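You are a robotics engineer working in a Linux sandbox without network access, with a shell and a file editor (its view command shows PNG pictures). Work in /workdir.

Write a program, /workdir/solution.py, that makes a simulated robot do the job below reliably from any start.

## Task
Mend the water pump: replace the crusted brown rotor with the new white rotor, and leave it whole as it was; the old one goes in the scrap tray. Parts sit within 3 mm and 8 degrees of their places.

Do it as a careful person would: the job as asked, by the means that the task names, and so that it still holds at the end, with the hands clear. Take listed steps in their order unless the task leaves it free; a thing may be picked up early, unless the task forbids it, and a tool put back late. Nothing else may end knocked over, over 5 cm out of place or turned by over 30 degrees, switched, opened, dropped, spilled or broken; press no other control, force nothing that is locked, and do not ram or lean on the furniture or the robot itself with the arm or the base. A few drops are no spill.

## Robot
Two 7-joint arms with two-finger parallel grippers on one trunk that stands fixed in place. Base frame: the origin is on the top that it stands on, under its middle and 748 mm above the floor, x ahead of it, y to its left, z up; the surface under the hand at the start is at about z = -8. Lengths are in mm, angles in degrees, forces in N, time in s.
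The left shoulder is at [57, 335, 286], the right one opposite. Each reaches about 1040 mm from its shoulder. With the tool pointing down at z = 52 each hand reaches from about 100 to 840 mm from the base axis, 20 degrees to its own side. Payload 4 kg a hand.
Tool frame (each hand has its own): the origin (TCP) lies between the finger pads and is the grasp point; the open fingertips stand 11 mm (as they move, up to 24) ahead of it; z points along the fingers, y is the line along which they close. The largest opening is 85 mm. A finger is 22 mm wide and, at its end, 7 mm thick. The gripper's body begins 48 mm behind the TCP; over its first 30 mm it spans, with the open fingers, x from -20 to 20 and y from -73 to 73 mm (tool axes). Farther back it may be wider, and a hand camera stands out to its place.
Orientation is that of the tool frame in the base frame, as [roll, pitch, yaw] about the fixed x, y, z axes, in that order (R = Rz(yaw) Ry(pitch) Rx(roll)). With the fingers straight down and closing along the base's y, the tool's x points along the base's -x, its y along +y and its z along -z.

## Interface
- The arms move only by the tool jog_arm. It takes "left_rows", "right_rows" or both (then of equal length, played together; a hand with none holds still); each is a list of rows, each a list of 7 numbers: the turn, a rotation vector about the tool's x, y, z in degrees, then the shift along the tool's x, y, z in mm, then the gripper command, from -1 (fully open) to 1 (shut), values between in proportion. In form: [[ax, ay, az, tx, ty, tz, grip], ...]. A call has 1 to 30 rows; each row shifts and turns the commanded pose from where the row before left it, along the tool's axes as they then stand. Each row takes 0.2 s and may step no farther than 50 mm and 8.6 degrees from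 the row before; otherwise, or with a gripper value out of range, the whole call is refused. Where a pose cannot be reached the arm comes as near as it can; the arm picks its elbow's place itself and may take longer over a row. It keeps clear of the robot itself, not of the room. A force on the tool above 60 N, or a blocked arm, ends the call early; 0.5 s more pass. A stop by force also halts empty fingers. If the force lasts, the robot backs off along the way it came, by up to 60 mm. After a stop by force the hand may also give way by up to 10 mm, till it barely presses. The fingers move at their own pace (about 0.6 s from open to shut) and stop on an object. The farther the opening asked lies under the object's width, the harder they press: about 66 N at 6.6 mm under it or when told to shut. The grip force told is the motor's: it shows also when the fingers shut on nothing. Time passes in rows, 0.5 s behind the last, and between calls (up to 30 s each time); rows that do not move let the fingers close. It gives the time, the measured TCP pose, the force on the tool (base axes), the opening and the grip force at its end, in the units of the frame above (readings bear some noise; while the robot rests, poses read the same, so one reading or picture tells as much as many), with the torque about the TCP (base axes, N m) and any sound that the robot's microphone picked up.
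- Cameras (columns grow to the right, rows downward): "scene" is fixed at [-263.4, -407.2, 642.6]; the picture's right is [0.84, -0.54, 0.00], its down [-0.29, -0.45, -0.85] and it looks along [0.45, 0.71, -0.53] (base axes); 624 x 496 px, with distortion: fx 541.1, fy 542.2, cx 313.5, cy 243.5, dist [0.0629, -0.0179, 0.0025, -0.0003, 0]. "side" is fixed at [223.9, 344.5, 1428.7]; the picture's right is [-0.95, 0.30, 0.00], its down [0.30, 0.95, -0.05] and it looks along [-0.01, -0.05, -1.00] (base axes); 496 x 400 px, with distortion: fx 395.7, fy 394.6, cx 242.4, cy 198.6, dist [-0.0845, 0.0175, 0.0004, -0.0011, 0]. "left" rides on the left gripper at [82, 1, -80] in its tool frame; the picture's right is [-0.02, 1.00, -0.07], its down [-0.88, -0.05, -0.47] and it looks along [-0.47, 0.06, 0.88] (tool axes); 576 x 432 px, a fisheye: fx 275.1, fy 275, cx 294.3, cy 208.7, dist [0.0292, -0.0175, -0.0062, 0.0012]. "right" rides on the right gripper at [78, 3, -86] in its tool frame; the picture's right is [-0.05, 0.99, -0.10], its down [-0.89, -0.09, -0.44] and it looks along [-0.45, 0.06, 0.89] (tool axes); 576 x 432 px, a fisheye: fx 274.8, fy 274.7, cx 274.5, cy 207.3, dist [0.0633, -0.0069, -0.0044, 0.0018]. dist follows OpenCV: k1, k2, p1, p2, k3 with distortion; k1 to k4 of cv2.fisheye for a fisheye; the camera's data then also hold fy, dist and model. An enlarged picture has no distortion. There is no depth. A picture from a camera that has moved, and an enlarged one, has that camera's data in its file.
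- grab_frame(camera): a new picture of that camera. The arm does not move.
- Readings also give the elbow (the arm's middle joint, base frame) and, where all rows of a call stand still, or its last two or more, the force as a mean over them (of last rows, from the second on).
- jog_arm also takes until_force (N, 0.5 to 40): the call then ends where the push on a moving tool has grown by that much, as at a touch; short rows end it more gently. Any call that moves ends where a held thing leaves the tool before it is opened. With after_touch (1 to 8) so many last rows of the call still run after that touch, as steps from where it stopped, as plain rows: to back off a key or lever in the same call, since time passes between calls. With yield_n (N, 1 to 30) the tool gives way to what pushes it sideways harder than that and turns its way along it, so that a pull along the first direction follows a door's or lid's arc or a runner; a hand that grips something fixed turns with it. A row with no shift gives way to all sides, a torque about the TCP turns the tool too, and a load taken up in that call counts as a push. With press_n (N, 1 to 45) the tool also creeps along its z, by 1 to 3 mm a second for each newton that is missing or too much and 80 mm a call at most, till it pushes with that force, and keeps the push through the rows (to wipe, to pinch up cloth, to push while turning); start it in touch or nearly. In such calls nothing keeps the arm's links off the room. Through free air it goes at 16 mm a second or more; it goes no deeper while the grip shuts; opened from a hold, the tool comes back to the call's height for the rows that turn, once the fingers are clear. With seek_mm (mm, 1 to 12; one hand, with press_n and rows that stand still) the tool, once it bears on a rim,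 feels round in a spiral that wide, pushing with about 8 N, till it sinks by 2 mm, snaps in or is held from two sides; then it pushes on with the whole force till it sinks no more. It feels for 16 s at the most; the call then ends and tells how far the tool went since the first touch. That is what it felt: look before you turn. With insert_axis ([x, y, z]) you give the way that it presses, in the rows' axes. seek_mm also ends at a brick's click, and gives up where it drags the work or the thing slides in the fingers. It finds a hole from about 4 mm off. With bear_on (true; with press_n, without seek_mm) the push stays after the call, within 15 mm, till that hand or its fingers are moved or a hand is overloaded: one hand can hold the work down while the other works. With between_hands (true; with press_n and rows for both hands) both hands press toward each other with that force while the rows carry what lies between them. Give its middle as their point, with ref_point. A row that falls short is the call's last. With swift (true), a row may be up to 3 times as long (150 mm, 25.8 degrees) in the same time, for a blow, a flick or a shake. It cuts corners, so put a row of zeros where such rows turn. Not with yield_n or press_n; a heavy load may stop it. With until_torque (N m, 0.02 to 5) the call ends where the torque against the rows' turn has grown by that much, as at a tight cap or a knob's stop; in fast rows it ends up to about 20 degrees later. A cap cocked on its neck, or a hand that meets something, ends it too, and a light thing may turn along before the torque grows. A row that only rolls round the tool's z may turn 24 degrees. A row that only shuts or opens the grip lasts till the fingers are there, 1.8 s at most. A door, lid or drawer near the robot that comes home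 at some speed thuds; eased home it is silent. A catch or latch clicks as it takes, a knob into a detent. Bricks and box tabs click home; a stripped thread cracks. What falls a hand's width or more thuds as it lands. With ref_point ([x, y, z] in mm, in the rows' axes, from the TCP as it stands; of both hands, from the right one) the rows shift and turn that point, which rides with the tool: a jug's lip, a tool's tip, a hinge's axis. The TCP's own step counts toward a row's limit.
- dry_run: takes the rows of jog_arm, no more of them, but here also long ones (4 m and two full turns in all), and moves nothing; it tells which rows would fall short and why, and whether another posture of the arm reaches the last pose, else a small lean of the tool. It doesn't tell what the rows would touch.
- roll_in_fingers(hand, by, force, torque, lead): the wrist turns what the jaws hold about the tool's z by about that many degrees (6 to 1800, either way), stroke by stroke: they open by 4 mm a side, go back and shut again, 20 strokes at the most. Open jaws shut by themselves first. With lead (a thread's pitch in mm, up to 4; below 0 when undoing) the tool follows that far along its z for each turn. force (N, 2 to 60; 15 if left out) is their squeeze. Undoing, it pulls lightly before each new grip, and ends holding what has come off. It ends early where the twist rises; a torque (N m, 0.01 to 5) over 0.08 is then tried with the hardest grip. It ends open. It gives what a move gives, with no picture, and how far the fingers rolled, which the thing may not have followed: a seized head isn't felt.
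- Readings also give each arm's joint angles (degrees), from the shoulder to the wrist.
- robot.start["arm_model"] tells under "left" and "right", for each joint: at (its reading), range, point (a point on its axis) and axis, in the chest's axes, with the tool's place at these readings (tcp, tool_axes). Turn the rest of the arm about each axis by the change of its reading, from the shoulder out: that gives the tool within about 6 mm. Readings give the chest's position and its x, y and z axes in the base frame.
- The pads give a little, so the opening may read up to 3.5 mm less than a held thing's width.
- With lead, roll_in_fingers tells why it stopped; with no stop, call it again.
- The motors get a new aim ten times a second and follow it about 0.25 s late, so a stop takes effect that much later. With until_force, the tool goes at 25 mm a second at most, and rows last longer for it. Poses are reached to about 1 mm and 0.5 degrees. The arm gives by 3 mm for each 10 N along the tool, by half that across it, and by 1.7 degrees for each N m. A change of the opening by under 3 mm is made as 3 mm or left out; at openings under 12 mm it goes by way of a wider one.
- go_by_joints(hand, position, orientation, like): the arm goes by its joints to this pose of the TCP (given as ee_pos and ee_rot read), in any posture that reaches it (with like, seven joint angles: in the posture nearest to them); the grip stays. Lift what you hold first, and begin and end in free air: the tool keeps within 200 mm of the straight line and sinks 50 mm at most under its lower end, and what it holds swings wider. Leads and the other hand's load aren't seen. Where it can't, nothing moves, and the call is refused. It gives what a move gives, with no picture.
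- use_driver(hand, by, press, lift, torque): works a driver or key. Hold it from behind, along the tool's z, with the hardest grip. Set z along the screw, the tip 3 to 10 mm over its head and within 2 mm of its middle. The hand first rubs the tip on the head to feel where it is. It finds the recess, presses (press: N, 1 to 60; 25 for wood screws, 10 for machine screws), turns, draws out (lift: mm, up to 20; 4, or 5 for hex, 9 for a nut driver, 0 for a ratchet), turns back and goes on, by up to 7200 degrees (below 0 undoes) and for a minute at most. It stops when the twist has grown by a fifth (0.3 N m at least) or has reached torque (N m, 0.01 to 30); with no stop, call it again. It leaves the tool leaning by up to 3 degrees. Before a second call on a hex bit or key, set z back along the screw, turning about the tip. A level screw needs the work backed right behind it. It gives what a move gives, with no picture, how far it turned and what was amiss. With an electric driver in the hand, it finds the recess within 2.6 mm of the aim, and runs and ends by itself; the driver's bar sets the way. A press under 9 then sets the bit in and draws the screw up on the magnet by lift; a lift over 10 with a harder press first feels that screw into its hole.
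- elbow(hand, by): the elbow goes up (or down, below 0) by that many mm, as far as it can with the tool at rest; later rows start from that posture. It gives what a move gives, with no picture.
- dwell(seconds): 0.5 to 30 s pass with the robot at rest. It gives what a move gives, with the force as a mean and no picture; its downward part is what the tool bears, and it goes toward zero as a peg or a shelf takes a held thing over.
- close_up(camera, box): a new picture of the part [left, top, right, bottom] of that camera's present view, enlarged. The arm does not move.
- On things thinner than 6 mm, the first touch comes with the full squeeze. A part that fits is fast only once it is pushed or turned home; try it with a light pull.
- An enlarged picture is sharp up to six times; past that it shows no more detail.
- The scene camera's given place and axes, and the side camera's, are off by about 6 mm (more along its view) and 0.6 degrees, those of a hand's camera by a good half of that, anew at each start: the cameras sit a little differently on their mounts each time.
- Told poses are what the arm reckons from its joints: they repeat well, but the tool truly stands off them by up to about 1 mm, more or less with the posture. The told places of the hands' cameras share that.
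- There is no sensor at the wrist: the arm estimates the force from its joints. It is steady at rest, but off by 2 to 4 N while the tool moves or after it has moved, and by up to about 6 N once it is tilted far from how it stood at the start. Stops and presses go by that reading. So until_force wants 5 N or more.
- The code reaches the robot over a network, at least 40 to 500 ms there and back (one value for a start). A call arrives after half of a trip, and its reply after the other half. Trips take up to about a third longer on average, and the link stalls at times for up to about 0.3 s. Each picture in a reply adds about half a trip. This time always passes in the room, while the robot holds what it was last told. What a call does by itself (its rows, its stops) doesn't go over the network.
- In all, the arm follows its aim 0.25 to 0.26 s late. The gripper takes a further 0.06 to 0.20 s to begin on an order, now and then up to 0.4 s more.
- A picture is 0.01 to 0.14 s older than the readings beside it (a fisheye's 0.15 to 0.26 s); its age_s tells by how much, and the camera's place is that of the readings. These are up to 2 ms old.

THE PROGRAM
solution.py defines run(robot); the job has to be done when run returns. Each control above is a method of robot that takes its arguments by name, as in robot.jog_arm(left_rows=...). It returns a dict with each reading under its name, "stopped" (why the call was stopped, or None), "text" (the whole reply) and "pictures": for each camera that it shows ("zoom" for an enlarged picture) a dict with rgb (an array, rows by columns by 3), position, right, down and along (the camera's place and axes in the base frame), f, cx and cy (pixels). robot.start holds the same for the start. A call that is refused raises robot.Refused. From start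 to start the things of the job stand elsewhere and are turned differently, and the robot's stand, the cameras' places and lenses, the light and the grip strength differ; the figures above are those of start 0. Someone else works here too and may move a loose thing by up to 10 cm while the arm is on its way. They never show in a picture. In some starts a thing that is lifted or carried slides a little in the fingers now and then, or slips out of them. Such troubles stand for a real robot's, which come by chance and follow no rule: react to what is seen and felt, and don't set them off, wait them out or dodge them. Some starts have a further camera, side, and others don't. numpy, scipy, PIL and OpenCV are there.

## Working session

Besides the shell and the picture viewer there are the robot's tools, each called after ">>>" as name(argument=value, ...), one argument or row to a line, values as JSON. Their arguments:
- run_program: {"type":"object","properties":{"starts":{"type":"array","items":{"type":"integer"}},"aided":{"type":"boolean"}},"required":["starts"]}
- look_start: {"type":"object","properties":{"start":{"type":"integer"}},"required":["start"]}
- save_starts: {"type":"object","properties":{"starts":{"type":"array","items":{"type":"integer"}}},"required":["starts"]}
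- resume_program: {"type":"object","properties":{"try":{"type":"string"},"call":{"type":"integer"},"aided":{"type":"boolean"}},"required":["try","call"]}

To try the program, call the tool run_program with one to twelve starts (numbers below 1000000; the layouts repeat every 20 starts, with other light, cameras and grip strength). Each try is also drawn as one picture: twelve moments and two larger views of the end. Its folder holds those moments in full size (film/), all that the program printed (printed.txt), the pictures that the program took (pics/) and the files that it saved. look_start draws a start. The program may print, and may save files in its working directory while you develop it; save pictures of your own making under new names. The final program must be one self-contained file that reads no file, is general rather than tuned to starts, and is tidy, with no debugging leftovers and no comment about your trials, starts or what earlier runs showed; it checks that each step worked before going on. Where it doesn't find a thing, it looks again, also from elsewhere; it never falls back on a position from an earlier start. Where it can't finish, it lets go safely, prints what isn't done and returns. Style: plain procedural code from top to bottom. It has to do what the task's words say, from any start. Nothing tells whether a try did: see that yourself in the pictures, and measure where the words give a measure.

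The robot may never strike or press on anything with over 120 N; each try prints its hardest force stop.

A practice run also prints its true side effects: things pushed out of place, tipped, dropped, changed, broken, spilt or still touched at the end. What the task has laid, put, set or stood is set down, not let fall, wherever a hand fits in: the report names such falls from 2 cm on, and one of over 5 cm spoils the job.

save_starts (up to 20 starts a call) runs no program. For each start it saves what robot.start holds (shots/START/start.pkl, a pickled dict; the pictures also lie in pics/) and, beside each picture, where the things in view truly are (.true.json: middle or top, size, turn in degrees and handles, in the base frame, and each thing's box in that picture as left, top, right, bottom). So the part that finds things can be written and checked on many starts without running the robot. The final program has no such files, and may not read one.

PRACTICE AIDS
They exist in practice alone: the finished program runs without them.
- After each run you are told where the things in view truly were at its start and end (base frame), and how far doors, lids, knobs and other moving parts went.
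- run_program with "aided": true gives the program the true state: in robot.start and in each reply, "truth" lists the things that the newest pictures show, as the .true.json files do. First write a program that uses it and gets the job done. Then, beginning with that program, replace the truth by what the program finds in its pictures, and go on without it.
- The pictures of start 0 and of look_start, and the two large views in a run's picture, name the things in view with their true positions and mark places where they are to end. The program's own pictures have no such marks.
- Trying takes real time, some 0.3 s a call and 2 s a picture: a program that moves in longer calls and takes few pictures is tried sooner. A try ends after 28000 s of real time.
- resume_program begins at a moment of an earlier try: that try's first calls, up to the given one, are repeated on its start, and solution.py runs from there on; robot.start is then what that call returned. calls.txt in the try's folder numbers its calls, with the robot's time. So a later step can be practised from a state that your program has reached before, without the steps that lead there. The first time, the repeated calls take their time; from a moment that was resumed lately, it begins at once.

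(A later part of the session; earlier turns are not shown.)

```bash
cd /workdir && wc -l src/*.py && cat build.sh && cat src/a_head.py src/b_parts.py src/c_geom.py src/d_fit.py
```

```text
   14 src/a_head.py
   45 src/b_parts.py
  109 src/c_geom.py
  183 src/d_fit.py
  299 src/e_motion.py
   31 src/f_pics.py
  118 src/g_map.py
  210 src/h_find.py
  290 src/i_task.py
   35 src/y_begin.py
 1334 total
#!/bin/bash
cd /workdir; cat src/*.py dev/dbg.py > lib.py
if [ "$1" = final ]; then cat src/*.py | grep -v '#DBG' > solution.py; else cp lib.py solution.py; fi
python dev/names.py
"""Mend the water pump: swap its crusted rotor for the new one and close it again.

Lengths are in mm and angles in degrees. A pose is a 4 x 4 matrix in the base frame;
a part's own frame has its origin in the middle of its foot and z along its axis.
"""
import itertools
import re
from types import SimpleNamespace

import cv2
import numpy as np
from scipy.optimize import least_squares
from scipy.spatial.transform import Rotation

# The parts. tubes: (inner radius, outer radius, bottom, top); rims: (radius, height) of sharp edges;
# vanes: (length, half thickness, bottom, top); rests: the tilts at which the part can lie; width: between
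# the pads; bite: from the fingertips to the middle of the grip; hold, waist: the height of that middle in a grip
# straight from above and in any other; seat: the foot's height over the table in the whole pump; guide: how
# far above its seat the part can first meet the pump.
ROTOR = dict(tubes=[(0, 9.1, 0.6, 29.2), (0, 14, 29.2, 32), (0, 4, 32, 47)],
             rims=[(9.1, 0.6), (14, 29.2), (14, 32), (4, 47), (3, 48)], vanes=(13.7, 0.9, 32, 43.8), rests=[81],
             height=48, radius=14, width=25, bite=4.5, hold=39, waist=32, seat=50, guide=33)
RING = dict(tubes=[(10, 21, 0, 18)], rims=[(21, 0), (21, 18), (10, 0), (10, 18)], rests=[90],
            height=18, radius=21, width=42, bite=6.5, hold=10, waist=15.5, seat=99, guide=16)
COVER = dict(tubes=[(19.5, 22, 0, 19), (6, 22, 19, 21), (6, 9, 21, 36)],
             rims=[(22, 0), (19.5, 0), (22, 21), (9, 21), (9, 36), (6, 36)], rests=[90, 131, 180],
             height=36, radius=22, width=44, bite=7, hold=11, waist=17, seat=78, guide=21, snaps=True)
STRAINER = dict(tubes=[(23, 26, 0.5, 45), (0, 26, 45, 47)], rims=[(26, 0.5), (23, 0), (26, 47), (25, 48)],
                rests=[90, 180], height=48, radius=26, width=52, bite=13, hold=30, waist=30, seat=74, guide=44,
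                snaps=True)
BOTH = dict(COVER, tubes=COVER["tubes"] + [(10, 21, 21, 39)], rims=COVER["rims"] + [(21, 21), (21, 39), (10, 39)],
            rests=[91, 180], height=39)
BOTH["halves"] = (dict(BOTH, sides=BOTH["tubes"][3:], rims=BOTH["rims"][6:]),
                  dict(BOTH, sides=COVER["tubes"], rims=COVER["rims"]))
PARTS = {"strainer": STRAINER, "filter ring": RING, "cover": COVER, "cover with the ring": BOTH,
         "old rotor": ROTOR, "new rotor": ROTOR}

# Upright blocks: (x, y, yaw, half length, half width, rounding, height over the table).
PUMP_BLOCKS = [(0, 0, 0, 68, 48, 0, 12), (0, 0, 0, 36, 32, 0, 74), (46, 0, 0, 18, 9, 0, 66), (0, 0, 0, 0, 0, 23, 83)]
ROBOT_BLOCKS = [(0, 0, 0, 0, 0, 57, 80), (-8, 0, 0, 88, 30, 0, 118), (0, 0, 0, 0, 0, 22, 1200)]
TRAY_FLOOR = 4

HANDS = ("left", "right")
UPPER_ARM, FOREARM, HAND_LENGTH = 421, 314.4, 309.5
LOW, HIGH = 30, 365
HOVER = 55
SPARE = 18
FOUND, SURE = 0.6, 0.8
LOOKOUTS = [(230, 0), (230, 300), (230, -300), (60, 130), (130, 560), (60, -130), (130, -560), (380, 0)]

# The map of the table top: rows run along x, columns along y.
CELL, MAP_CORNER = 2.0, np.array([-160.0, -840.0])
MAP = MAP_CORNER + CELL * np.dstack(np.mgrid[:400, :840])


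class Mishap(Exception):
    """A step did not go as planned."""


# ---------------------------------------------------------------- geometry

def first(items):
    return items[0]


def make_pose(place, turn=np.eye(3)):
    pose = np.eye(4)
    pose[:3, :3], pose[:3, 3] = turn, place
    return pose


def turned(x=0.0, y=0.0, z=0.0):
    return Rotation.from_rotvec([x, y, z], degrees=True).as_matrix()


def shifted(pose, x=0.0, y=0.0, z=0.0):
    return make_pose(pose[:3, 3] + [x, y, z], pose[:3, :3])


def apply(pose, points):
    return np.asarray(points, float) @ pose[:3, :3].T + pose[:3, 3]


def wrap(angle):
    return (angle + 180) % 360 - 180


def bearing(vector):
    return np.degrees(np.arctan2(vector[1], vector[0]))


def tilt_of(pose):
    return np.degrees(np.arccos(np.clip(pose[2, 2], -1, 1)))


def apart(a, b):
    """Distance and angle between two poses."""
    return (np.linalg.norm(a[:3, 3] - b[:3, 3]),
            np.degrees(Rotation.from_matrix(a[:3, :3].T @ b[:3, :3]).magnitude()))


def camera_axes(picture):
    return np.array([picture["right"], picture["down"], picture["along"]], float).T


def project(picture, points):
    """Pixels of points in the base frame; what the lens can't see lands far outside."""
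    q = (np.asarray(points, float) - picture["position"]) @ camera_axes(picture)
    off = np.hypot(q[..., 0], q[..., 1]) + 1e-9
    angle = np.arctan2(off, q[..., 2])
    k = picture.get("dist")
    if picture.get("model") == "fisheye":
        a2 = angle ** 2
        scale = angle * (1 + a2 * (k[0] + a2 * (k[1] + a2 * (k[2] + a2 * k[3])))) / off
        x, y, seen = q[..., 0] * scale, q[..., 1] * scale, angle < 1.0
    else:
        depth = np.maximum(q[..., 2], 1e-3)
        x, y, seen = q[..., 0] / depth, q[..., 1] / depth, angle < 1.4
        if k is not None:
            r2 = np.minimum(x * x + y * y, 4)
            scale = 1 + r2 * (k[0] + r2 * (k[1] + r2 * k[4]))
            x, y = (x * scale + 2 * k[2] * x * y + k[3] * (r2 + 2 * x * x),
                    y * scale + 2 * k[3] * x * y + k[2] * (r2 + 2 * y * y))
            seen = angle < 0.9
    pixels = np.stack([picture["cx"] + picture["f"] * x, picture["cy"] + picture.get("fy", picture["f"]) * y], -1)
    return np.where(seen[..., None], pixels, -1e4)


def in_frame(picture, pixels, margin=0):
    rows, columns = picture["rgb"].shape[:2]
    return np.all((pixels >= margin) & (pixels <= np.array([columns, rows]) - 1 - margin), axis=-1)


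def sample(image, pixels):
    """Values of an image at a two-dimensional array of pixels."""
    return cv2.remap(image, pixels.astype(np.float32), None, cv2.INTER_LINEAR, borderMode=cv2.BORDER_REPLICATE)


def fingertip(opening):
    """How far the fingertips stand ahead of the TCP."""
    return np.sqrt(57.15 ** 2 - (opening / 2 - 5.2) ** 2) - 32.6


def pointing_down(place, yaw, lean=0.0):
    """A tool pose; its camera lies toward yaw, and a lean above 0 raises the camera."""
    return make_pose(place, turned(z=yaw) @ turned(x=180) @ turned(y=lean))


def yaw_and_swing(pose):
    """A tool's orientation as a turn about the vertical and a swing away from pointing down."""
    turn = pose[:3, :3] @ turned(x=180)
    _, _, z, w = Rotation.from_matrix(turn).as_quat()
    yaw = wrap(2 * np.degrees(np.arctan2(z, w)))
    return yaw, Rotation.from_matrix(turned(z=-yaw) @ turn).as_rotvec(degrees=True)


def between(start, end, step=35.0, long_way=False):
    """Tool poses on the straight way from start to end, each one row from the last."""
    (yaw, swing), (end_yaw, end_swing) = yaw_and_swing(start), yaw_and_swing(end)
    turn = wrap(end_yaw - yaw)
    turn -= long_way * np.copysign(360, turn)
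    way = end[:3, 3] - start[:3, 3]
    count = int(max(np.linalg.norm(way) / step, (abs(turn) + np.linalg.norm(end_swing - swing)) / 8)) + 1
    return [make_pose(start[:3, 3] + s * way,
                      turned(z=yaw + s * turn) @ turned(*(swing + s * (end_swing - swing))) @ turned(x=180))
            for s in np.arange(1, count + 1) / count]


# ---------------------------------------------------------------- fitting a part's outline to pictures

def with_edges(picture):
    """Add the picture's colour gradient, in units of its own grain."""
    smooth = cv2.GaussianBlur(np.sqrt(picture["rgb"].astype(np.float32) + 10), (0, 0), 1.2)
    slope = np.dstack([cv2.Sobel(smooth, -1, 1, 0), cv2.Sobel(smooth, -1, 0, 1)])
    grain = np.percentile(np.linalg.norm(slope[::3, ::3], axis=2), 35)
    return dict(picture, slope=slope / max(grain, 0.12), maps={})


def edge_strength(picture, pixels, normals):
    """Gradient across an expected edge, less the gradient along it."""
    slope = sample(picture["slope"], pixels)
    nx, ny = normals[..., :1], normals[..., 1:]
    across = np.linalg.norm(slope[..., :3] * nx + slope[..., 3:] * ny, axis=-1)
    along = np.linalg.norm(slope[..., 3:] * nx - slope[..., :3] * ny, axis=-1)
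    return np.maximum(across - 1.5 * along, 0)


def inside_part(part, points):
    r, z = np.hypot(points[..., 0], points[..., 1]), points[..., 2]
    solid = np.zeros(r.shape, bool)
    for inner, outer, low, high in part["tubes"]:
        solid |= (r >= inner * 1.01) & (r < outer - 0.1) & (z > low + 0.05) & (z < high - 0.05)
    if "vanes" in part:
        length, half, low, high = part["vanes"]
        side = r * np.sin((np.arctan2(points[..., 1], points[..., 0]) + np.pi / 6) % (np.pi / 3) - np.pi / 6)
        solid |= (r < length - 0.1) & (np.abs(side) < half - 0.1) & (z > low) & (z < high - 0.1)
    return solid


def inside_fingers(opening, points):
    x, y, back = np.abs(points[..., 0]), np.abs(points[..., 1]) - opening / 2, fingertip(opening) - points[..., 2]
    return (((x < 12) & (y > -1) & (y < 16) & (back > -1))
            | ((x < 20) & (y > -1) & (y < 34) & (back > 36)) | ((x < 30) & (y < 34) & (points[..., 2] < -47)))


def outline(part, pose, picture, spacing=1.2):
    """Points on the part's edges that the picture should show (part frame), and their normals in it."""
    eye = apply(np.linalg.inv(pose), picture["position"])
    points, tangents, lines = [], [], []
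    for radius, z in part["rims"]:
        a = np.linspace(0, 2 * np.pi, int(2 * np.pi * radius / spacing), endpoint=False)
        points.append(np.c_[radius * np.cos(a), radius * np.sin(a), np.full(len(a), z)])
        tangents.append(np.c_[-np.sin(a), np.cos(a), np.zeros(len(a))])
    for _, radius, low, high in part.get("sides", part["tubes"]):
        if np.hypot(*eye[:2]) > radius and high - low > 4:
            for side in (-1, 1):
                a = np.arctan2(eye[1], eye[0]) + side * np.arccos(radius / np.hypot(*eye[:2]))
                lines.append([[radius * np.cos(a), radius * np.sin(a), z] for z in (low, high)])
    if "vanes" in part:
        length, half, low, high = part["vanes"]
        vane = [[[length, -half, high], [length, half, high]]]
        for y in (-half, half):
            vane += [[[4.5, y, high], [length, y, high]], [[length, y, low], [length, y, high]]]
        for angle in range(0, 360, 60):
            lines += list(np.array(vane) @ turned(z=angle).T)
    for start, end in np.array(lines, float).reshape(-1, 2, 3):
        length = np.linalg.norm(end - start)
        count = max(2, int(length / spacing))
        points.append(start + (np.arange(count)[:, None] + 0.5) / count * (end - start))
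        tangents.append(np.tile((end - start) / length, (count, 1)))
    points, tangents = np.vstack(points), np.vstack(tangents)
    sight = (eye - points) / np.linalg.norm(eye - points, axis=1, keepdims=True)
    rays = points[:, None] + sight[:, None] * np.r_[0.4, 0.8, 1.3, 2:60:1.0][:, None]
    hidden = inside_part(part, rays)
    if "tool" in picture:
        hidden |= inside_fingers(picture["opening"], apply(np.linalg.inv(picture["tool"]) @ pose, rays))
    pixels = project(picture, apply(pose, points))
    run = project(picture, apply(pose, points + 0.1 * tangents)) - pixels
    keep = ~hidden.any(1) & in_frame(picture, pixels, 4) & (np.abs((sight * tangents).sum(1)) < 0.95)
    normals = np.c_[-run[:, 1], run[:, 0]] / (np.linalg.norm(run, axis=1, keepdims=True) + 1e-9)
    return points[keep], normals[keep]


def middle_of(part, pose):
    return apply(pose, [0, 0, part["height"] / 2])


def pixels_per_mm(picture, place):
    return picture["f"] / max((place - picture["position"]) @ picture["along"], 1)


def nearest_edges(part, pose, picture, reach):
    """The outline's points, their normals, the best edge pixel within reach of each and how clear it is."""
    points, normals = outline(part, pose, picture)
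    if len(points) == 0:
        return points, normals, normals, np.zeros(0)
    pixels = project(picture, apply(pose, points))
    span = max(2.0, reach * pixels_per_mm(picture, middle_of(part, pose)))
    steps = np.linspace(-span, span, 2 * int(2.5 * span) + 1)
    strength = edge_strength(picture, pixels[:, None] + steps[:, None] * normals[:, None], normals[:, None])
    peak = np.zeros(strength.shape, bool)
    peak[:, 1:-1] = (strength[:, 1:-1] > strength[:, :-2]) & (strength[:, 1:-1] >= strength[:, 2:])
    best = np.argmax(peak * np.sqrt(strength) * np.exp(-(steps / span) ** 2), axis=1)
    found = (peak * strength)[np.arange(len(best)), best]
    return points, normals, pixels + steps[best, None] * normals, np.clip((found - 0.7) / 2, 0, 1)


def match(part, pose, picture):
    """Share of the part's outline that lies on edges of the picture."""
    clear = nearest_edges(part, pose, picture, 0.4)[3]
    return clear.sum() / max(len(clear), 80)


def nudged(part, pose, change):
    """The pose after a shift and a turn (base axes) about the part's middle."""
    middle = middle_of(part, pose)
    turn = turned(*change[3:])
    return make_pose(middle + change[:3] + turn @ (pose[:3, 3] - middle), turn @ pose[:3, :3])


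def remounted(picture, change):
    """The picture with its camera shifted and turned along the camera's own axes."""
    axes = camera_axes(picture)
    right, down, along = (axes @ turned(*change[3:])).T
    return dict(picture, position=picture["position"] + axes @ change[:3], right=right, down=down, along=along)


def edge_maps(picture, blur):
    """The picture's edges in twelve directions, blurred by so many pixels."""
    if blur not in picture["maps"]:
        rows, columns = picture["rgb"].shape[:2]
        grid = np.dstack(np.meshgrid(np.arange(columns), np.arange(rows)))
        maps = np.dstack([cv2.GaussianBlur(edge_strength(picture, grid, np.float32([np.cos(a), np.sin(a)])), (0, 0), blur)
                          for a in np.arange(12) * np.pi / 12])
        picture["maps"][blur] = maps / (maps + 2)
    return picture["maps"][blur]


def rough_fit(part, poses, picture, span, axes):
    """Slide each pose over a grid along two axes; gives the poses at their best places, the best first."""
    step = np.clip(span / 15, 0.6, 1.4)
    line = step * np.arange(-round(span / step), round(span / step) + 1)
    shifts = np.array(list(itertools.product(line, line))) @ axes
    maps = edge_maps(picture, max(1, round(0.45 * step * pixels_per_mm(picture, poses[0][:3, 3]))))
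    results = []
    for pose in poses:
        points, normals = outline(part, pose, picture, 2.0)
        pixels = project(picture, apply(pose, points)[None] + shifts[:, None])
        seen = in_frame(picture, pixels)
        at = np.rint(pixels * seen[..., None]).astype(int)
        way = np.rint(np.arctan2(normals[:, 1], normals[:, 0]) / np.pi * 12).astype(int) % 12
        score = (maps[at[..., 1], at[..., 0], way] * seen).sum(1) / max(len(points), 50)
        results.append((score.max(), shifted(pose, *shifts[np.argmax(score)])))
    return [pose for _, pose in sorted(results, key=first, reverse=True)]


def fine_fit(part, pose, picture, freedom):
    """Least-squares fit of the outline; the rows of freedom are the pose's likely changes. Gives (match, pose)."""
    scale, free, x = pixels_per_mm(picture, pose[:3, 3]), np.eye(len(freedom)), np.zeros(len(freedom))
    for reach in (2.0, 1.5, 1.2, 0.9, 0.7, 0.5, 0.5):
        points, normals, found, clear = nearest_edges(part, nudged(part, pose, x @ freedom), picture, reach)
        miss, *tried = (((project(picture, apply(nudged(part, pose, at @ freedom), points)) - found) * normals).sum(1)
                        / scale for at in (x, *(x + 0.01 * free)))
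        slopes = (np.array(tried) - miss) / 0.01
        change = np.zeros(len(free))
        for _ in range(5):
            weighted = slopes * clear / (1 + ((miss + change @ slopes) / (0.3 * reach)) ** 2) ** 2 / 0.3 ** 2
            change = -np.linalg.solve(weighted @ slopes.T + free, weighted @ miss + x)
        x = x + change
    pose = nudged(part, pose, x @ freedom)
    return match(part, pose, picture), pose


def best_fit(part, poses, picture, span, play, axes=np.eye(3)[:2]):
    """The best (match, pose) near any of the poses; play is how far height and tilt may be off."""
    fits = [(0, poses[0])]
    for pose in rough_fit(part, poses, picture, span, axes)[:3 + len(poses) // 24] if picture else ():
        freedom = np.vstack([np.diag([5, 5, *play, play[1], 6 * np.hypot(*pose[:2, 2])]),
                             [0, 0, 0, *(6 * pose[:3, 2] * ("vanes" in part))]])
        if "halves" in part:
            ring, cover = part["halves"]
            ring_score, pose = fine_fit(ring, pose, picture, freedom)
            across = pose[:3, :2].T
            score, pose = fine_fit(cover, rough_fit(cover, [pose], picture, 1.2, across)[0], picture,
                                   np.c_[across, 0 * across])
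            fits.append(((score + ring_score) / 2, pose))
        else:
            fits.append(fine_fit(part, pose, picture, freedom))
    return max(fits, key=first)
```

```bash
cd /workdir && cat src/e_motion.py src/f_pics.py src/g_map.py
```

```text
# ---------------------------------------------------------------- moving an arm

def call(job, control, **arguments):
    try:
        reply = getattr(job.robot, control)(**arguments)
    except job.robot.Refused as why:
        raise Mishap(f"{control} was refused: {why}") from why
    job.readings.update({name: value for name, value in reply.items() if name.startswith(HANDS)})
    for line in reply["text"].splitlines():
        job.heard += re.findall("snap|pop", line) if line.startswith("heard") else []
    log_call(job, control, arguments, reply) #DBG
    return reply


def tool_pose(job, hand):
    turn = Rotation.from_euler("xyz", job.readings[hand + "_ee_rot"], degrees=True).as_matrix()
    return make_pose(job.readings[hand + "_ee_pos"], turn)


def gap(job, hand):
    return job.readings[hand + "_finger_gap"]


def wrist_roll(job, hand):
    return job.roll_sign[hand] * job.readings[hand + "_joint angles"][6]


def rows_through(job, hand, poses):
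    rows = []
    for before, after in zip([job.aim[hand]] + poses, poses):
        step = np.linalg.inv(before) @ after
        rows.append([*Rotation.from_matrix(step[:3, :3]).as_rotvec(degrees=True), *step[:3, 3],
                     np.clip(1 - 2 * job.opening[hand] / 85, -1, 1)])
    return {hand + "_rows": np.array(rows).tolist()}


def jog(job, hand, poses, **options):
    """Move through the poses; tells whether a touch that was asked for ended the move."""
    for done in range(0, len(poses), 30):
        stretch = poses[done:done + 30]
        reply = call(job, "jog_arm", **rows_through(job, hand, stretch), **options)
        why = reply["stopped"] or ("a pose was out of reach" if "out of reach" in reply["text"] else "")
        job.aim[hand] = tool_pose(job, hand) if why or "press_n" in options else stretch[-1]
        if "left the tool" in why:
            return lose(job, hand) if hand in job.held else move(job, hand, poses[-1], 8)
        if "as was asked" in why or (why and "seek_mm" in options):
            return True
        if why:
            raise Mishap(why)
    return False


def lose(job, hand):
    name = job.held.pop(hand)[0]
    job.last_seen[name] = tool_pose(job, hand)[:2, 3]
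    raise Mishap(f"the {name} left the fingers")


def move(job, hand, target, step=25.0, **options):
    return jog(job, hand, between(job.aim[hand], target, step), **options)


def settle(job, hand, target, within=0.7):
    """Correct the tool, in free air, till it reads the target."""
    for _ in range(4):
        distance, angle = apart(tool_pose(job, hand), target)
        if distance < within and angle < 0.8:
            break
        job.aim[hand] = tool_pose(job, hand)
        jog(job, hand, between(job.aim[hand], target) + [target])


def set_opening(job, hand, opening):
    if opening != job.opening[hand]:
        job.opening[hand] = opening
        jog(job, hand, [job.aim[hand]])


def feel_down(job, hand, target, force=6):
    return move(job, hand, target, 2.0, until_force=force)


# ---------------------------------------------------------------- finding a way

def arm_posture(job, hand, poses):
    """Shoulder-to-wrist span, wrist bend and wrist roll for tool poses, with the elbow up."""
    poses = np.array(poses)
    line = poses[:, :3, 3] - HAND_LENGTH * poses[:, :3, 2] - job.shoulder[hand]
    span, out = np.linalg.norm(line, axis=1), np.linalg.norm(line[:, :2], axis=1)
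    rise = np.arctan2(line[:, 2], out) + np.arccos(
        np.clip((UPPER_ARM ** 2 + span ** 2 - FOREARM ** 2) / (2 * UPPER_ARM * span), -1, 1))
    elbow = UPPER_ARM * np.c_[line[:, :2] * (np.cos(rise) / out)[:, None], np.sin(rise)]
    forearm = np.einsum("ni,nij->jn", line - elbow, poses[:, :3, :3])
    return span, np.degrees(np.arctan2(np.hypot(*forearm[:2]), forearm[2])), bearing(forearm)


def in_reach(job, hand, poses, spare=0):
    span, bend, roll = arm_posture(job, hand, poses)
    return bool(np.all((span > 250 + spare) & (span < 726 - spare) & (bend < 113) & (abs(roll) < 162 - spare))
                and np.all(abs(np.diff(roll)) < 150))


def hand_balls(opening):
    """Balls (x, y, z, radius) that cover the hand, in the tool frame."""
    tip, half = fingertip(opening), opening / 2
    quarter = [(6, half + 4, tip - 5, 5), (4, half + 7, tip - 16, 9), (4, half + 9, tip - 30, 10),
               (4, half + 17, tip - 46, 16), (4, half / 2 + 38, -42, 16), (4, 57, -62, 17), (4, 57, -82, 15),
               (0, 25, -68, 22)]
    rest = [(0, 0, -105, 42), (0, 0, -150, 44), (0, 0, -200, 46), (0, 0, -255, 50), (0, 0, -310, 60),
            (84, 0, -92, 27), (55, 0, -110, 20), (55, 25, -160, 28), (55, -25, -160, 28), (-42, 0, -100, 28)]
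    return np.array([(a * x, b * y, z, r) for x, y, z, r in quarter for a in (-1, 1) for b in (-1, 1)] + rest)


def load_balls(load):
    if not load:
        return np.zeros((0, 4))
    part = PARTS[load[0]]
    a, r = np.arange(8) * np.pi / 4, part["radius"] - 5
    points = np.vstack([np.c_[r * np.cos(a), r * np.sin(a), np.full(8, z)] for z in (5, part["height"] - 5)])
    return np.c_[apply(load[1], points), np.full(16, 7)]


def blocks(job, skip=()):
    """Everything that is known to stand on the table, as upright blocks."""
    found = list(ROBOT_BLOCKS)
    for x, y, _ in job.shoulder.values():
        found += [(x, y, 0, 54, 54, 0, 14), (x, y, 0, 0, 0, 52, 350)]
    if job.pump is not None and "pump" not in skip:
        yaw = bearing(job.pump[:, 0])
        found += [(*apply(job.pump, [x, y, 0])[:2], yaw, *size) for x, y, _, *size in PUMP_BLOCKS]
        found += [(*job.pump[:2, 3], 0, 0, 0, PARTS[name]["radius"], PARTS[name]["seat"] + PARTS[name]["height"])
                  for name in job.fitted if name not in skip]
    if job.tray is not None and "tray" not in skip:
        x, y, yaw, length, width = job.tray
        for a, b in ((1, 0), (-1, 0), (0, 1), (0, -1)):
            middle = turned(z=yaw)[:2, :2] @ [a * (length - 3), b * (width - 3)] + [x, y]
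            found.append((*middle, yaw, 3 if a else length, 3 if b else width, 0, 30))
        found.append((*job.tray, 0, 4))
    for name, pose in job.loose.items():
        if name not in skip:
            part = PARTS[name]
            middle, across = middle_of(part, pose), np.hypot(*pose[:2, 2])
            top = middle[2] - job.table + abs(pose[2, 2]) * part["height"] / 2 + across * part["radius"]
            rounding = part["radius"] * abs(pose[2, 2])
            found.append((*middle[:2], bearing(pose[:, 2]), across * part["height"] / 2, part["radius"] - rounding,
                          rounding, top))
    return found


def beside(block, points):
    """Level distance of points from a block, below 0 inside it."""
    x, y, yaw, length, width, rounding, _ = block
    over = np.abs((points[..., :2] - [x, y]) @ turned(z=yaw)[:2, :2]) - [length, width]
    return np.linalg.norm(np.maximum(over, 0), axis=-1) + np.minimum(over.max(-1), 0) - rounding


def on_map(layer, points):
    cells = np.clip(np.rint((points[..., :2] - MAP_CORNER) / CELL).astype(int), 0, np.array(layer.shape) - 1)
    return layer[cells[..., 0], cells[..., 1]]


def ball_places(poses, balls):
    poses = np.array(poses)
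    return np.einsum("nij,bj->nbi", poses[:, :3, :3], balls[:, :3]) + poses[:, None, :3, 3]


def clearance(job, poses, balls, skip=()):
    """The least room between the balls, carried by the tool through the poses, and the things on the table."""
    places = ball_places(poses, balls)
    height = places[..., 2] - job.table
    room = (height - on_map(job.relief, places)) / 1.7
    for block in blocks(job, skip):
        out, up = beside(block, places), height - block[6]
        room = np.minimum(room, np.hypot(np.maximum(out, 0), np.maximum(up, 0)) + np.minimum(np.maximum(out, up), 0))
    return (room - balls[:, 3]).min()


def over_table(job, pose, balls):
    return (apply(pose, balls[:, :3])[:, 2] - balls[:, 3]).min() - job.table


def within_joints(job, hand, poses):
    """Whether the arm, by its model, can go on from where it is through the poses."""
    span, bend, roll = arm_posture(job, hand, [job.aim[hand]] + poses)
    roll = np.unwrap(roll, period=360) + 360 * round((wrist_roll(job, hand) - roll[0]) / 360)
    return (abs(roll).max() < max(168, abs(roll[0]) + 2) and bend.max() < max(115, bend[0] + 1)
            and min(246, span[0] - 1) < span.min() and span.max() < max(730, span[0] + 1))


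def rehearse(job, hand, poses):
    """What the robot's own dry run says of a way."""
    picks = sorted(set(np.linspace(0, len(poses) - 1, 30).round().astype(int)))
    try:
        return call(job, "dry_run", **rows_through(job, hand, [poses[i] for i in picks]))["text"]
    except Mishap:
        return "would fall short"


def ways(job, hand, target):
    """Clear ways up, across and down to the target."""
    start, base = job.aim[hand], job.shoulder[hand][:2]
    balls = np.vstack([hand_balls(gap(job, hand)), load_balls(job.held.get(hand))])
    lowest = max(pose[2, 3] + max(0, LOW - over_table(job, pose, balls)) for pose in (start, target))
    sides = [pose[:2, 3] - base for pose in (start, target)]
    outward = sum(side / np.linalg.norm(side) for side in sides)
    middle = (start[:2, 3] + target[:2, 3]) / 2
    vias = [middle, base + 330 * outward / np.linalg.norm(outward), middle + [90, 0], np.array([280, 0.15 * base[1]])]
    wanted = min(15, clearance(job, [start, target], balls) - 1)
    for via, long_way in itertools.product(vias, (False, True)):
        for height in lowest + np.array([0, 30, 60, 100, 160]):
            up, down = (shifted(pose, z=height - pose[2, 3]) for pose in (start, target))
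            across = between(up, down, long_way=long_way)
            if via is not middle:
                turning = make_pose([*via, height], across[(len(across) - 1) // 2][:3, :3])
                across = between(up, turning) + between(turning, down)
            way = between(start, up) + across + between(down, target)
            if clearance(job, way, balls) >= wanted:
                yield way
                break


def follow(job, hand, target, onward=()):
    """Go to the target by a way from which the arm can also go onward; tells whether there was one."""
    tail = [pose for a, b in zip([target, *onward], onward) for pose in between(a, b)]
    for way in ways(job, hand, target):
        if not within_joints(job, hand, way + tail):
            continue
        verdict = rehearse(job, hand, way + tail)
        if "no clear posture" in verdict:
            break
        if "fall short" not in verdict:
            jog(job, hand, way + [target])
            settle(job, hand, target, 2.5)
            return True
    log("no way", hand, target) #DBG
    return False


def arm_bearing(job, hand, place):
    return bearing(place[:2] - job.shoulder[hand][:2])


def draw_in(job, hand):
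    """Bring a hand that hangs high toward its shoulder, with the elbow up."""
    way, sign = arm_bearing(job, hand, job.aim[hand][:, 3]), job.roll_sign[hand]
    roll = np.clip(wrist_roll(job, hand), -120, 120)
    pose = pointing_down([*(job.shoulder[hand] + 310 * turned(z=way)[:, 0])[:2], HIGH], way + roll)
    try:
        call(job, "go_by_joints", hand=hand, position=pose[:3, 3].tolist(),
             orientation=Rotation.from_matrix(pose[:3, :3]).as_euler("xyz", degrees=True).tolist(),
             like=np.array([sign * way, 0, 0, 95, 0, 85, sign * roll]).tolist())
        job.aim[hand] = tool_pose(job, hand)
    except Mishap:
        log("go_by_joints refused") #DBG
        follow(job, hand, pose)
    job.drawn_in.add(hand)


def from_arm(job, hand, target, place):
    """Level distance of a place from the arm when that reaches to the target."""
    wrist = apply(target, [0, 0, -HAND_LENGTH])
    arm = np.vstack([np.linspace(job.shoulder[hand], wrist, 20), target[:3, 3]])
    return np.linalg.norm(arm[:, :2] - place[:2], axis=1).min()


def beyond_table(job, pose):
    """How far the hand stands out over what isn't known to be open table."""
    return on_map(job.beyond, apply(pose, hand_balls(85)[:, :3])).max()


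def make_room(job, hand, target):
    """Take the other arm aside if it is near where this hand is going."""
    idle = other(hand)
    near_hand, near_elbow, near_shoulder = (from_arm(job, hand, target, place) for place in (
        job.aim[idle][:, 3], job.readings[idle + "_elbow"], job.shoulder[idle]))
    if near_hand > 270 and near_elbow > min(230, near_shoulder - 30):
        return
    if idle not in job.drawn_in:
        draw_in(job, idle)
    now, base, roll = job.aim[idle], job.shoulder[idle], np.clip(wrist_roll(job, idle), -80, 80)
    poses = [pointing_down([*(base + out * turned(z=way)[:, 0])[:2], HIGH], way + roll)
             for out in (290, 340) for way in range(-100, 101, 10)]
    poses.sort(key=lambda pose: max(0, 370 - from_arm(job, hand, target, pose[:, 3]))
               + 2 * beyond_table(job, pose) + 0.1 * apart(now, pose)[0])
    if apart(now, poses[0])[0] > 30:
        any(follow(job, idle, pose) for pose in poses[:4])


def travel(job, hand, target, onward=()):
    if hand not in job.drawn_in:
        draw_in(job, hand)
    make_room(job, hand, target)
    return follow(job, hand, target, onward)


def other(hand):
    return HANDS[1 - HANDS.index(hand)]


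# ---------------------------------------------------------------- taking pictures

def as_mounted(job, hand, picture):
    return dict(remounted(picture, job.mount[hand]), tool=tool_pose(job, hand), opening=gap(job, hand))


def hand_camera(job, hand, tool):
    """The data of a hand's camera with the tool at a pose."""
    lens = job.lens[hand]
    carried = tool @ np.linalg.inv(lens["tool"])
    right, down, along = (carried[:3, :3] @ camera_axes(lens)).T
    return remounted(dict(lens, position=apply(carried, lens["position"]), right=right, down=down, along=along),
                     job.mount[hand])


def wide_picture(job, hand):
    return as_mounted(job, hand, call(job, "grab_frame", camera=hand)["pictures"][hand])


def close_picture(job, hand, place, radius):
    """An enlarged picture of what lies round a place, or None where that is out of view."""
    camera = hand_camera(job, hand, tool_pose(job, hand))
    pixel = project(camera, place)
    if not in_frame(camera, pixel, 6):
        return None
    half = max(radius * camera["f"] / np.linalg.norm(place - camera["position"]), 36)
    size = camera["rgb"].shape[1::-1]
    box = np.clip([pixel - half, pixel + half], 0, size).astype(int).ravel().tolist()
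    return with_edges(as_mounted(job, hand, call(job, "close_up", camera=hand, box=box)["pictures"]["zoom"]))


# ---------------------------------------------------------------- mapping the table

def depth_in(mask):
    return cv2.distanceTransform(mask.astype(np.uint8), cv2.DIST_L2, 5).clip(0, 1000) * CELL


def grown(mask, radius):
    return depth_in(~mask) <= radius


def opened(mask, radius):
    return grown(depth_in(mask) > radius, radius)


def closed(mask, radius):
    return depth_in(grown(mask, radius)) > radius


def peaks(layer, least, spacing):
    """Places where a layer of the map is highest, the highest first."""
    layer = layer.astype(float)
    while layer.max() > least:
        place = MAP[np.unravel_index(np.argmax(layer), layer.shape)]
        layer[np.linalg.norm(MAP - place, axis=2) < spacing] = least
        yield place


def blobs(mask, least, most):
    """The places covered by each patch of the mask whose area lies in a range, the largest first."""
    _, labels, stats, _ = cv2.connectedComponentsWithStats(mask.astype(np.uint8), connectivity=4)
    areas = stats[:, cv2.CC_STAT_AREA] * CELL ** 2
    return [labels == i for i in np.argsort(-areas) if i and least <= areas[i] <= most]


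def top_view(job, picture, height=0):
    """The picture laid on the map at a height: colours as log ratios to the table's, and where it shows any."""
    points = np.dstack([MAP, np.full(MAP.shape[:2], job.table + height)])
    pixels = project(picture, points)
    shown = in_frame(picture, pixels, 2)
    if "tool" in picture:
        rays = (points - picture["position"]) @ picture["tool"][:3, :3]
        shown &= rays[..., 0] > -0.55 * rays[..., 2]
    colours = sample(np.log(picture["rgb"].astype(np.float32) + 8), pixels)
    near = np.linalg.norm(MAP[shown] - [200, 0], axis=1)
    return colours - np.median(colours[shown][near <= np.percentile(near, 45)], axis=0), shown


def hidden_by(job, picture, things, margin=0):
    """The part of the map that blocks hide from a camera."""
    mask = np.zeros(MAP.shape[:2], np.uint8)
    foot, height = np.array(picture["position"][:2]), picture["position"][2] - job.table
    a = np.radians(np.arange(5, 360, 10))
    circle = np.c_[np.cos(a), np.sin(a)]
    for x, y, yaw, length, width, rounding, top in things:
        rim = (np.sign(circle) * [length, width] + circle * (rounding + margin)) @ turned(z=yaw)[:2, :2].T + [x, y]
        corners = np.vstack([rim, foot + (rim - foot) * height / max(height - top, 0.05 * height)])
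        cv2.fillConvexPoly(mask, cv2.convexHull(np.rint((corners - MAP_CORNER) / CELL).astype(np.int32)[:, ::-1]), 1)
    return mask > 0


def bare_table(tint, shown):
    """Where a top view shows the plain table."""
    smooth = cv2.GaussianBlur(tint, (0, 0), 1.0)
    rough = cv2.morphologyEx(smooth, cv2.MORPH_GRADIENT, np.ones((3, 3))).max(2) > 0.11
    plain = shown & ~rough & (np.ptp(smooth, axis=2) < 0.22) & (smooth.mean(2) > -0.9)
    return sum(blobs(opened(plain, 6), 110 ** 2, np.inf), np.zeros(shown.shape)) > 0


def chart(job, picture):
    """Enter in the map what a wide picture shows besides the known things."""
    tint, shown = top_view(job, picture)
    bare, hidden = bare_table(tint, shown), hidden_by(job, picture, blocks(job), 8)
    job.seen |= bare & ~hidden
    shown = depth_in(shown) > 8
    job.charted |= shown
    job.clutter = np.where(shown, ~bare, job.clutter) & ~hidden
    bulky = sum(blobs(closed(opened(job.clutter, 10), 30), 90 ** 2, np.inf), np.zeros(shown.shape)) > 0
    job.beyond = depth_in(grown(bulky, 20) | ~job.charted)
    depth = depth_in(job.clutter)
    job.relief = np.where(job.beyond > 0, np.minimum(1.4 * job.beyond, 290), np.where(depth > 5, depth.clip(0, 18), -200))
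    return job.clutter & shown


def green_places(job, pictures):
    """Where the strainer on the pump may be, the likeliest first."""
    votes = np.zeros(MAP.shape[:2], np.float32)
    for picture in pictures:
        tint, shown = top_view(job, picture, PARTS["strainer"]["seat"] + 28)
        green = shown & (tint[..., 1] - tint[..., ::2].max(2) > 0.2)
        for patch in blobs(closed(green, 6), 28 ** 2, 110 ** 2):
            votes += np.exp(-(np.linalg.norm(MAP - MAP[patch].mean(0), axis=2) / 25) ** 2)
    return list(peaks(np.tanh(votes) * np.exp(-MAP[..., 0].clip(250) / 250), 0.1, 50))


def tray_in(job, picture):
    """The red tray's middle, yaw, half length and half width, or None."""
    tint, shown = top_view(job, picture, 27)
    red = shown & (tint[..., 0] - tint[..., 1] > 0.55) & (tint[..., 1] - tint[..., 2] < 0.5 * (tint[..., 0] - tint[..., 1]))
    for patch in blobs(closed(red, 6), 80 ** 2, 135 ** 2):
        (x, y), size, yaw = cv2.minAreaRect(MAP[patch].astype(np.float32))
        if 75 < min(size) and max(size) < 160:
            return x, y, yaw, size[0] / 2, size[1] / 2
    return None


def pump_yaw(job, picture, place):
    """The way that the pump's spout points, from the outline of its board and the dark spout."""
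    covered = ~bare_table(*top_view(job, picture))
    light = top_view(job, picture, 58)[0].max(2)

    def score(yaw):
        board = hidden_by(job, picture, [(*place, yaw, *PUMP_BLOCKS[0][3:])], 5)
        spout = place + np.outer(np.arange(40, 60), turned(z=yaw)[:2, 0])
        return covered[board].mean() - 0.02 * on_map(light, spout).mean()

    return max(range(-180, 180, 3), key=score)
```

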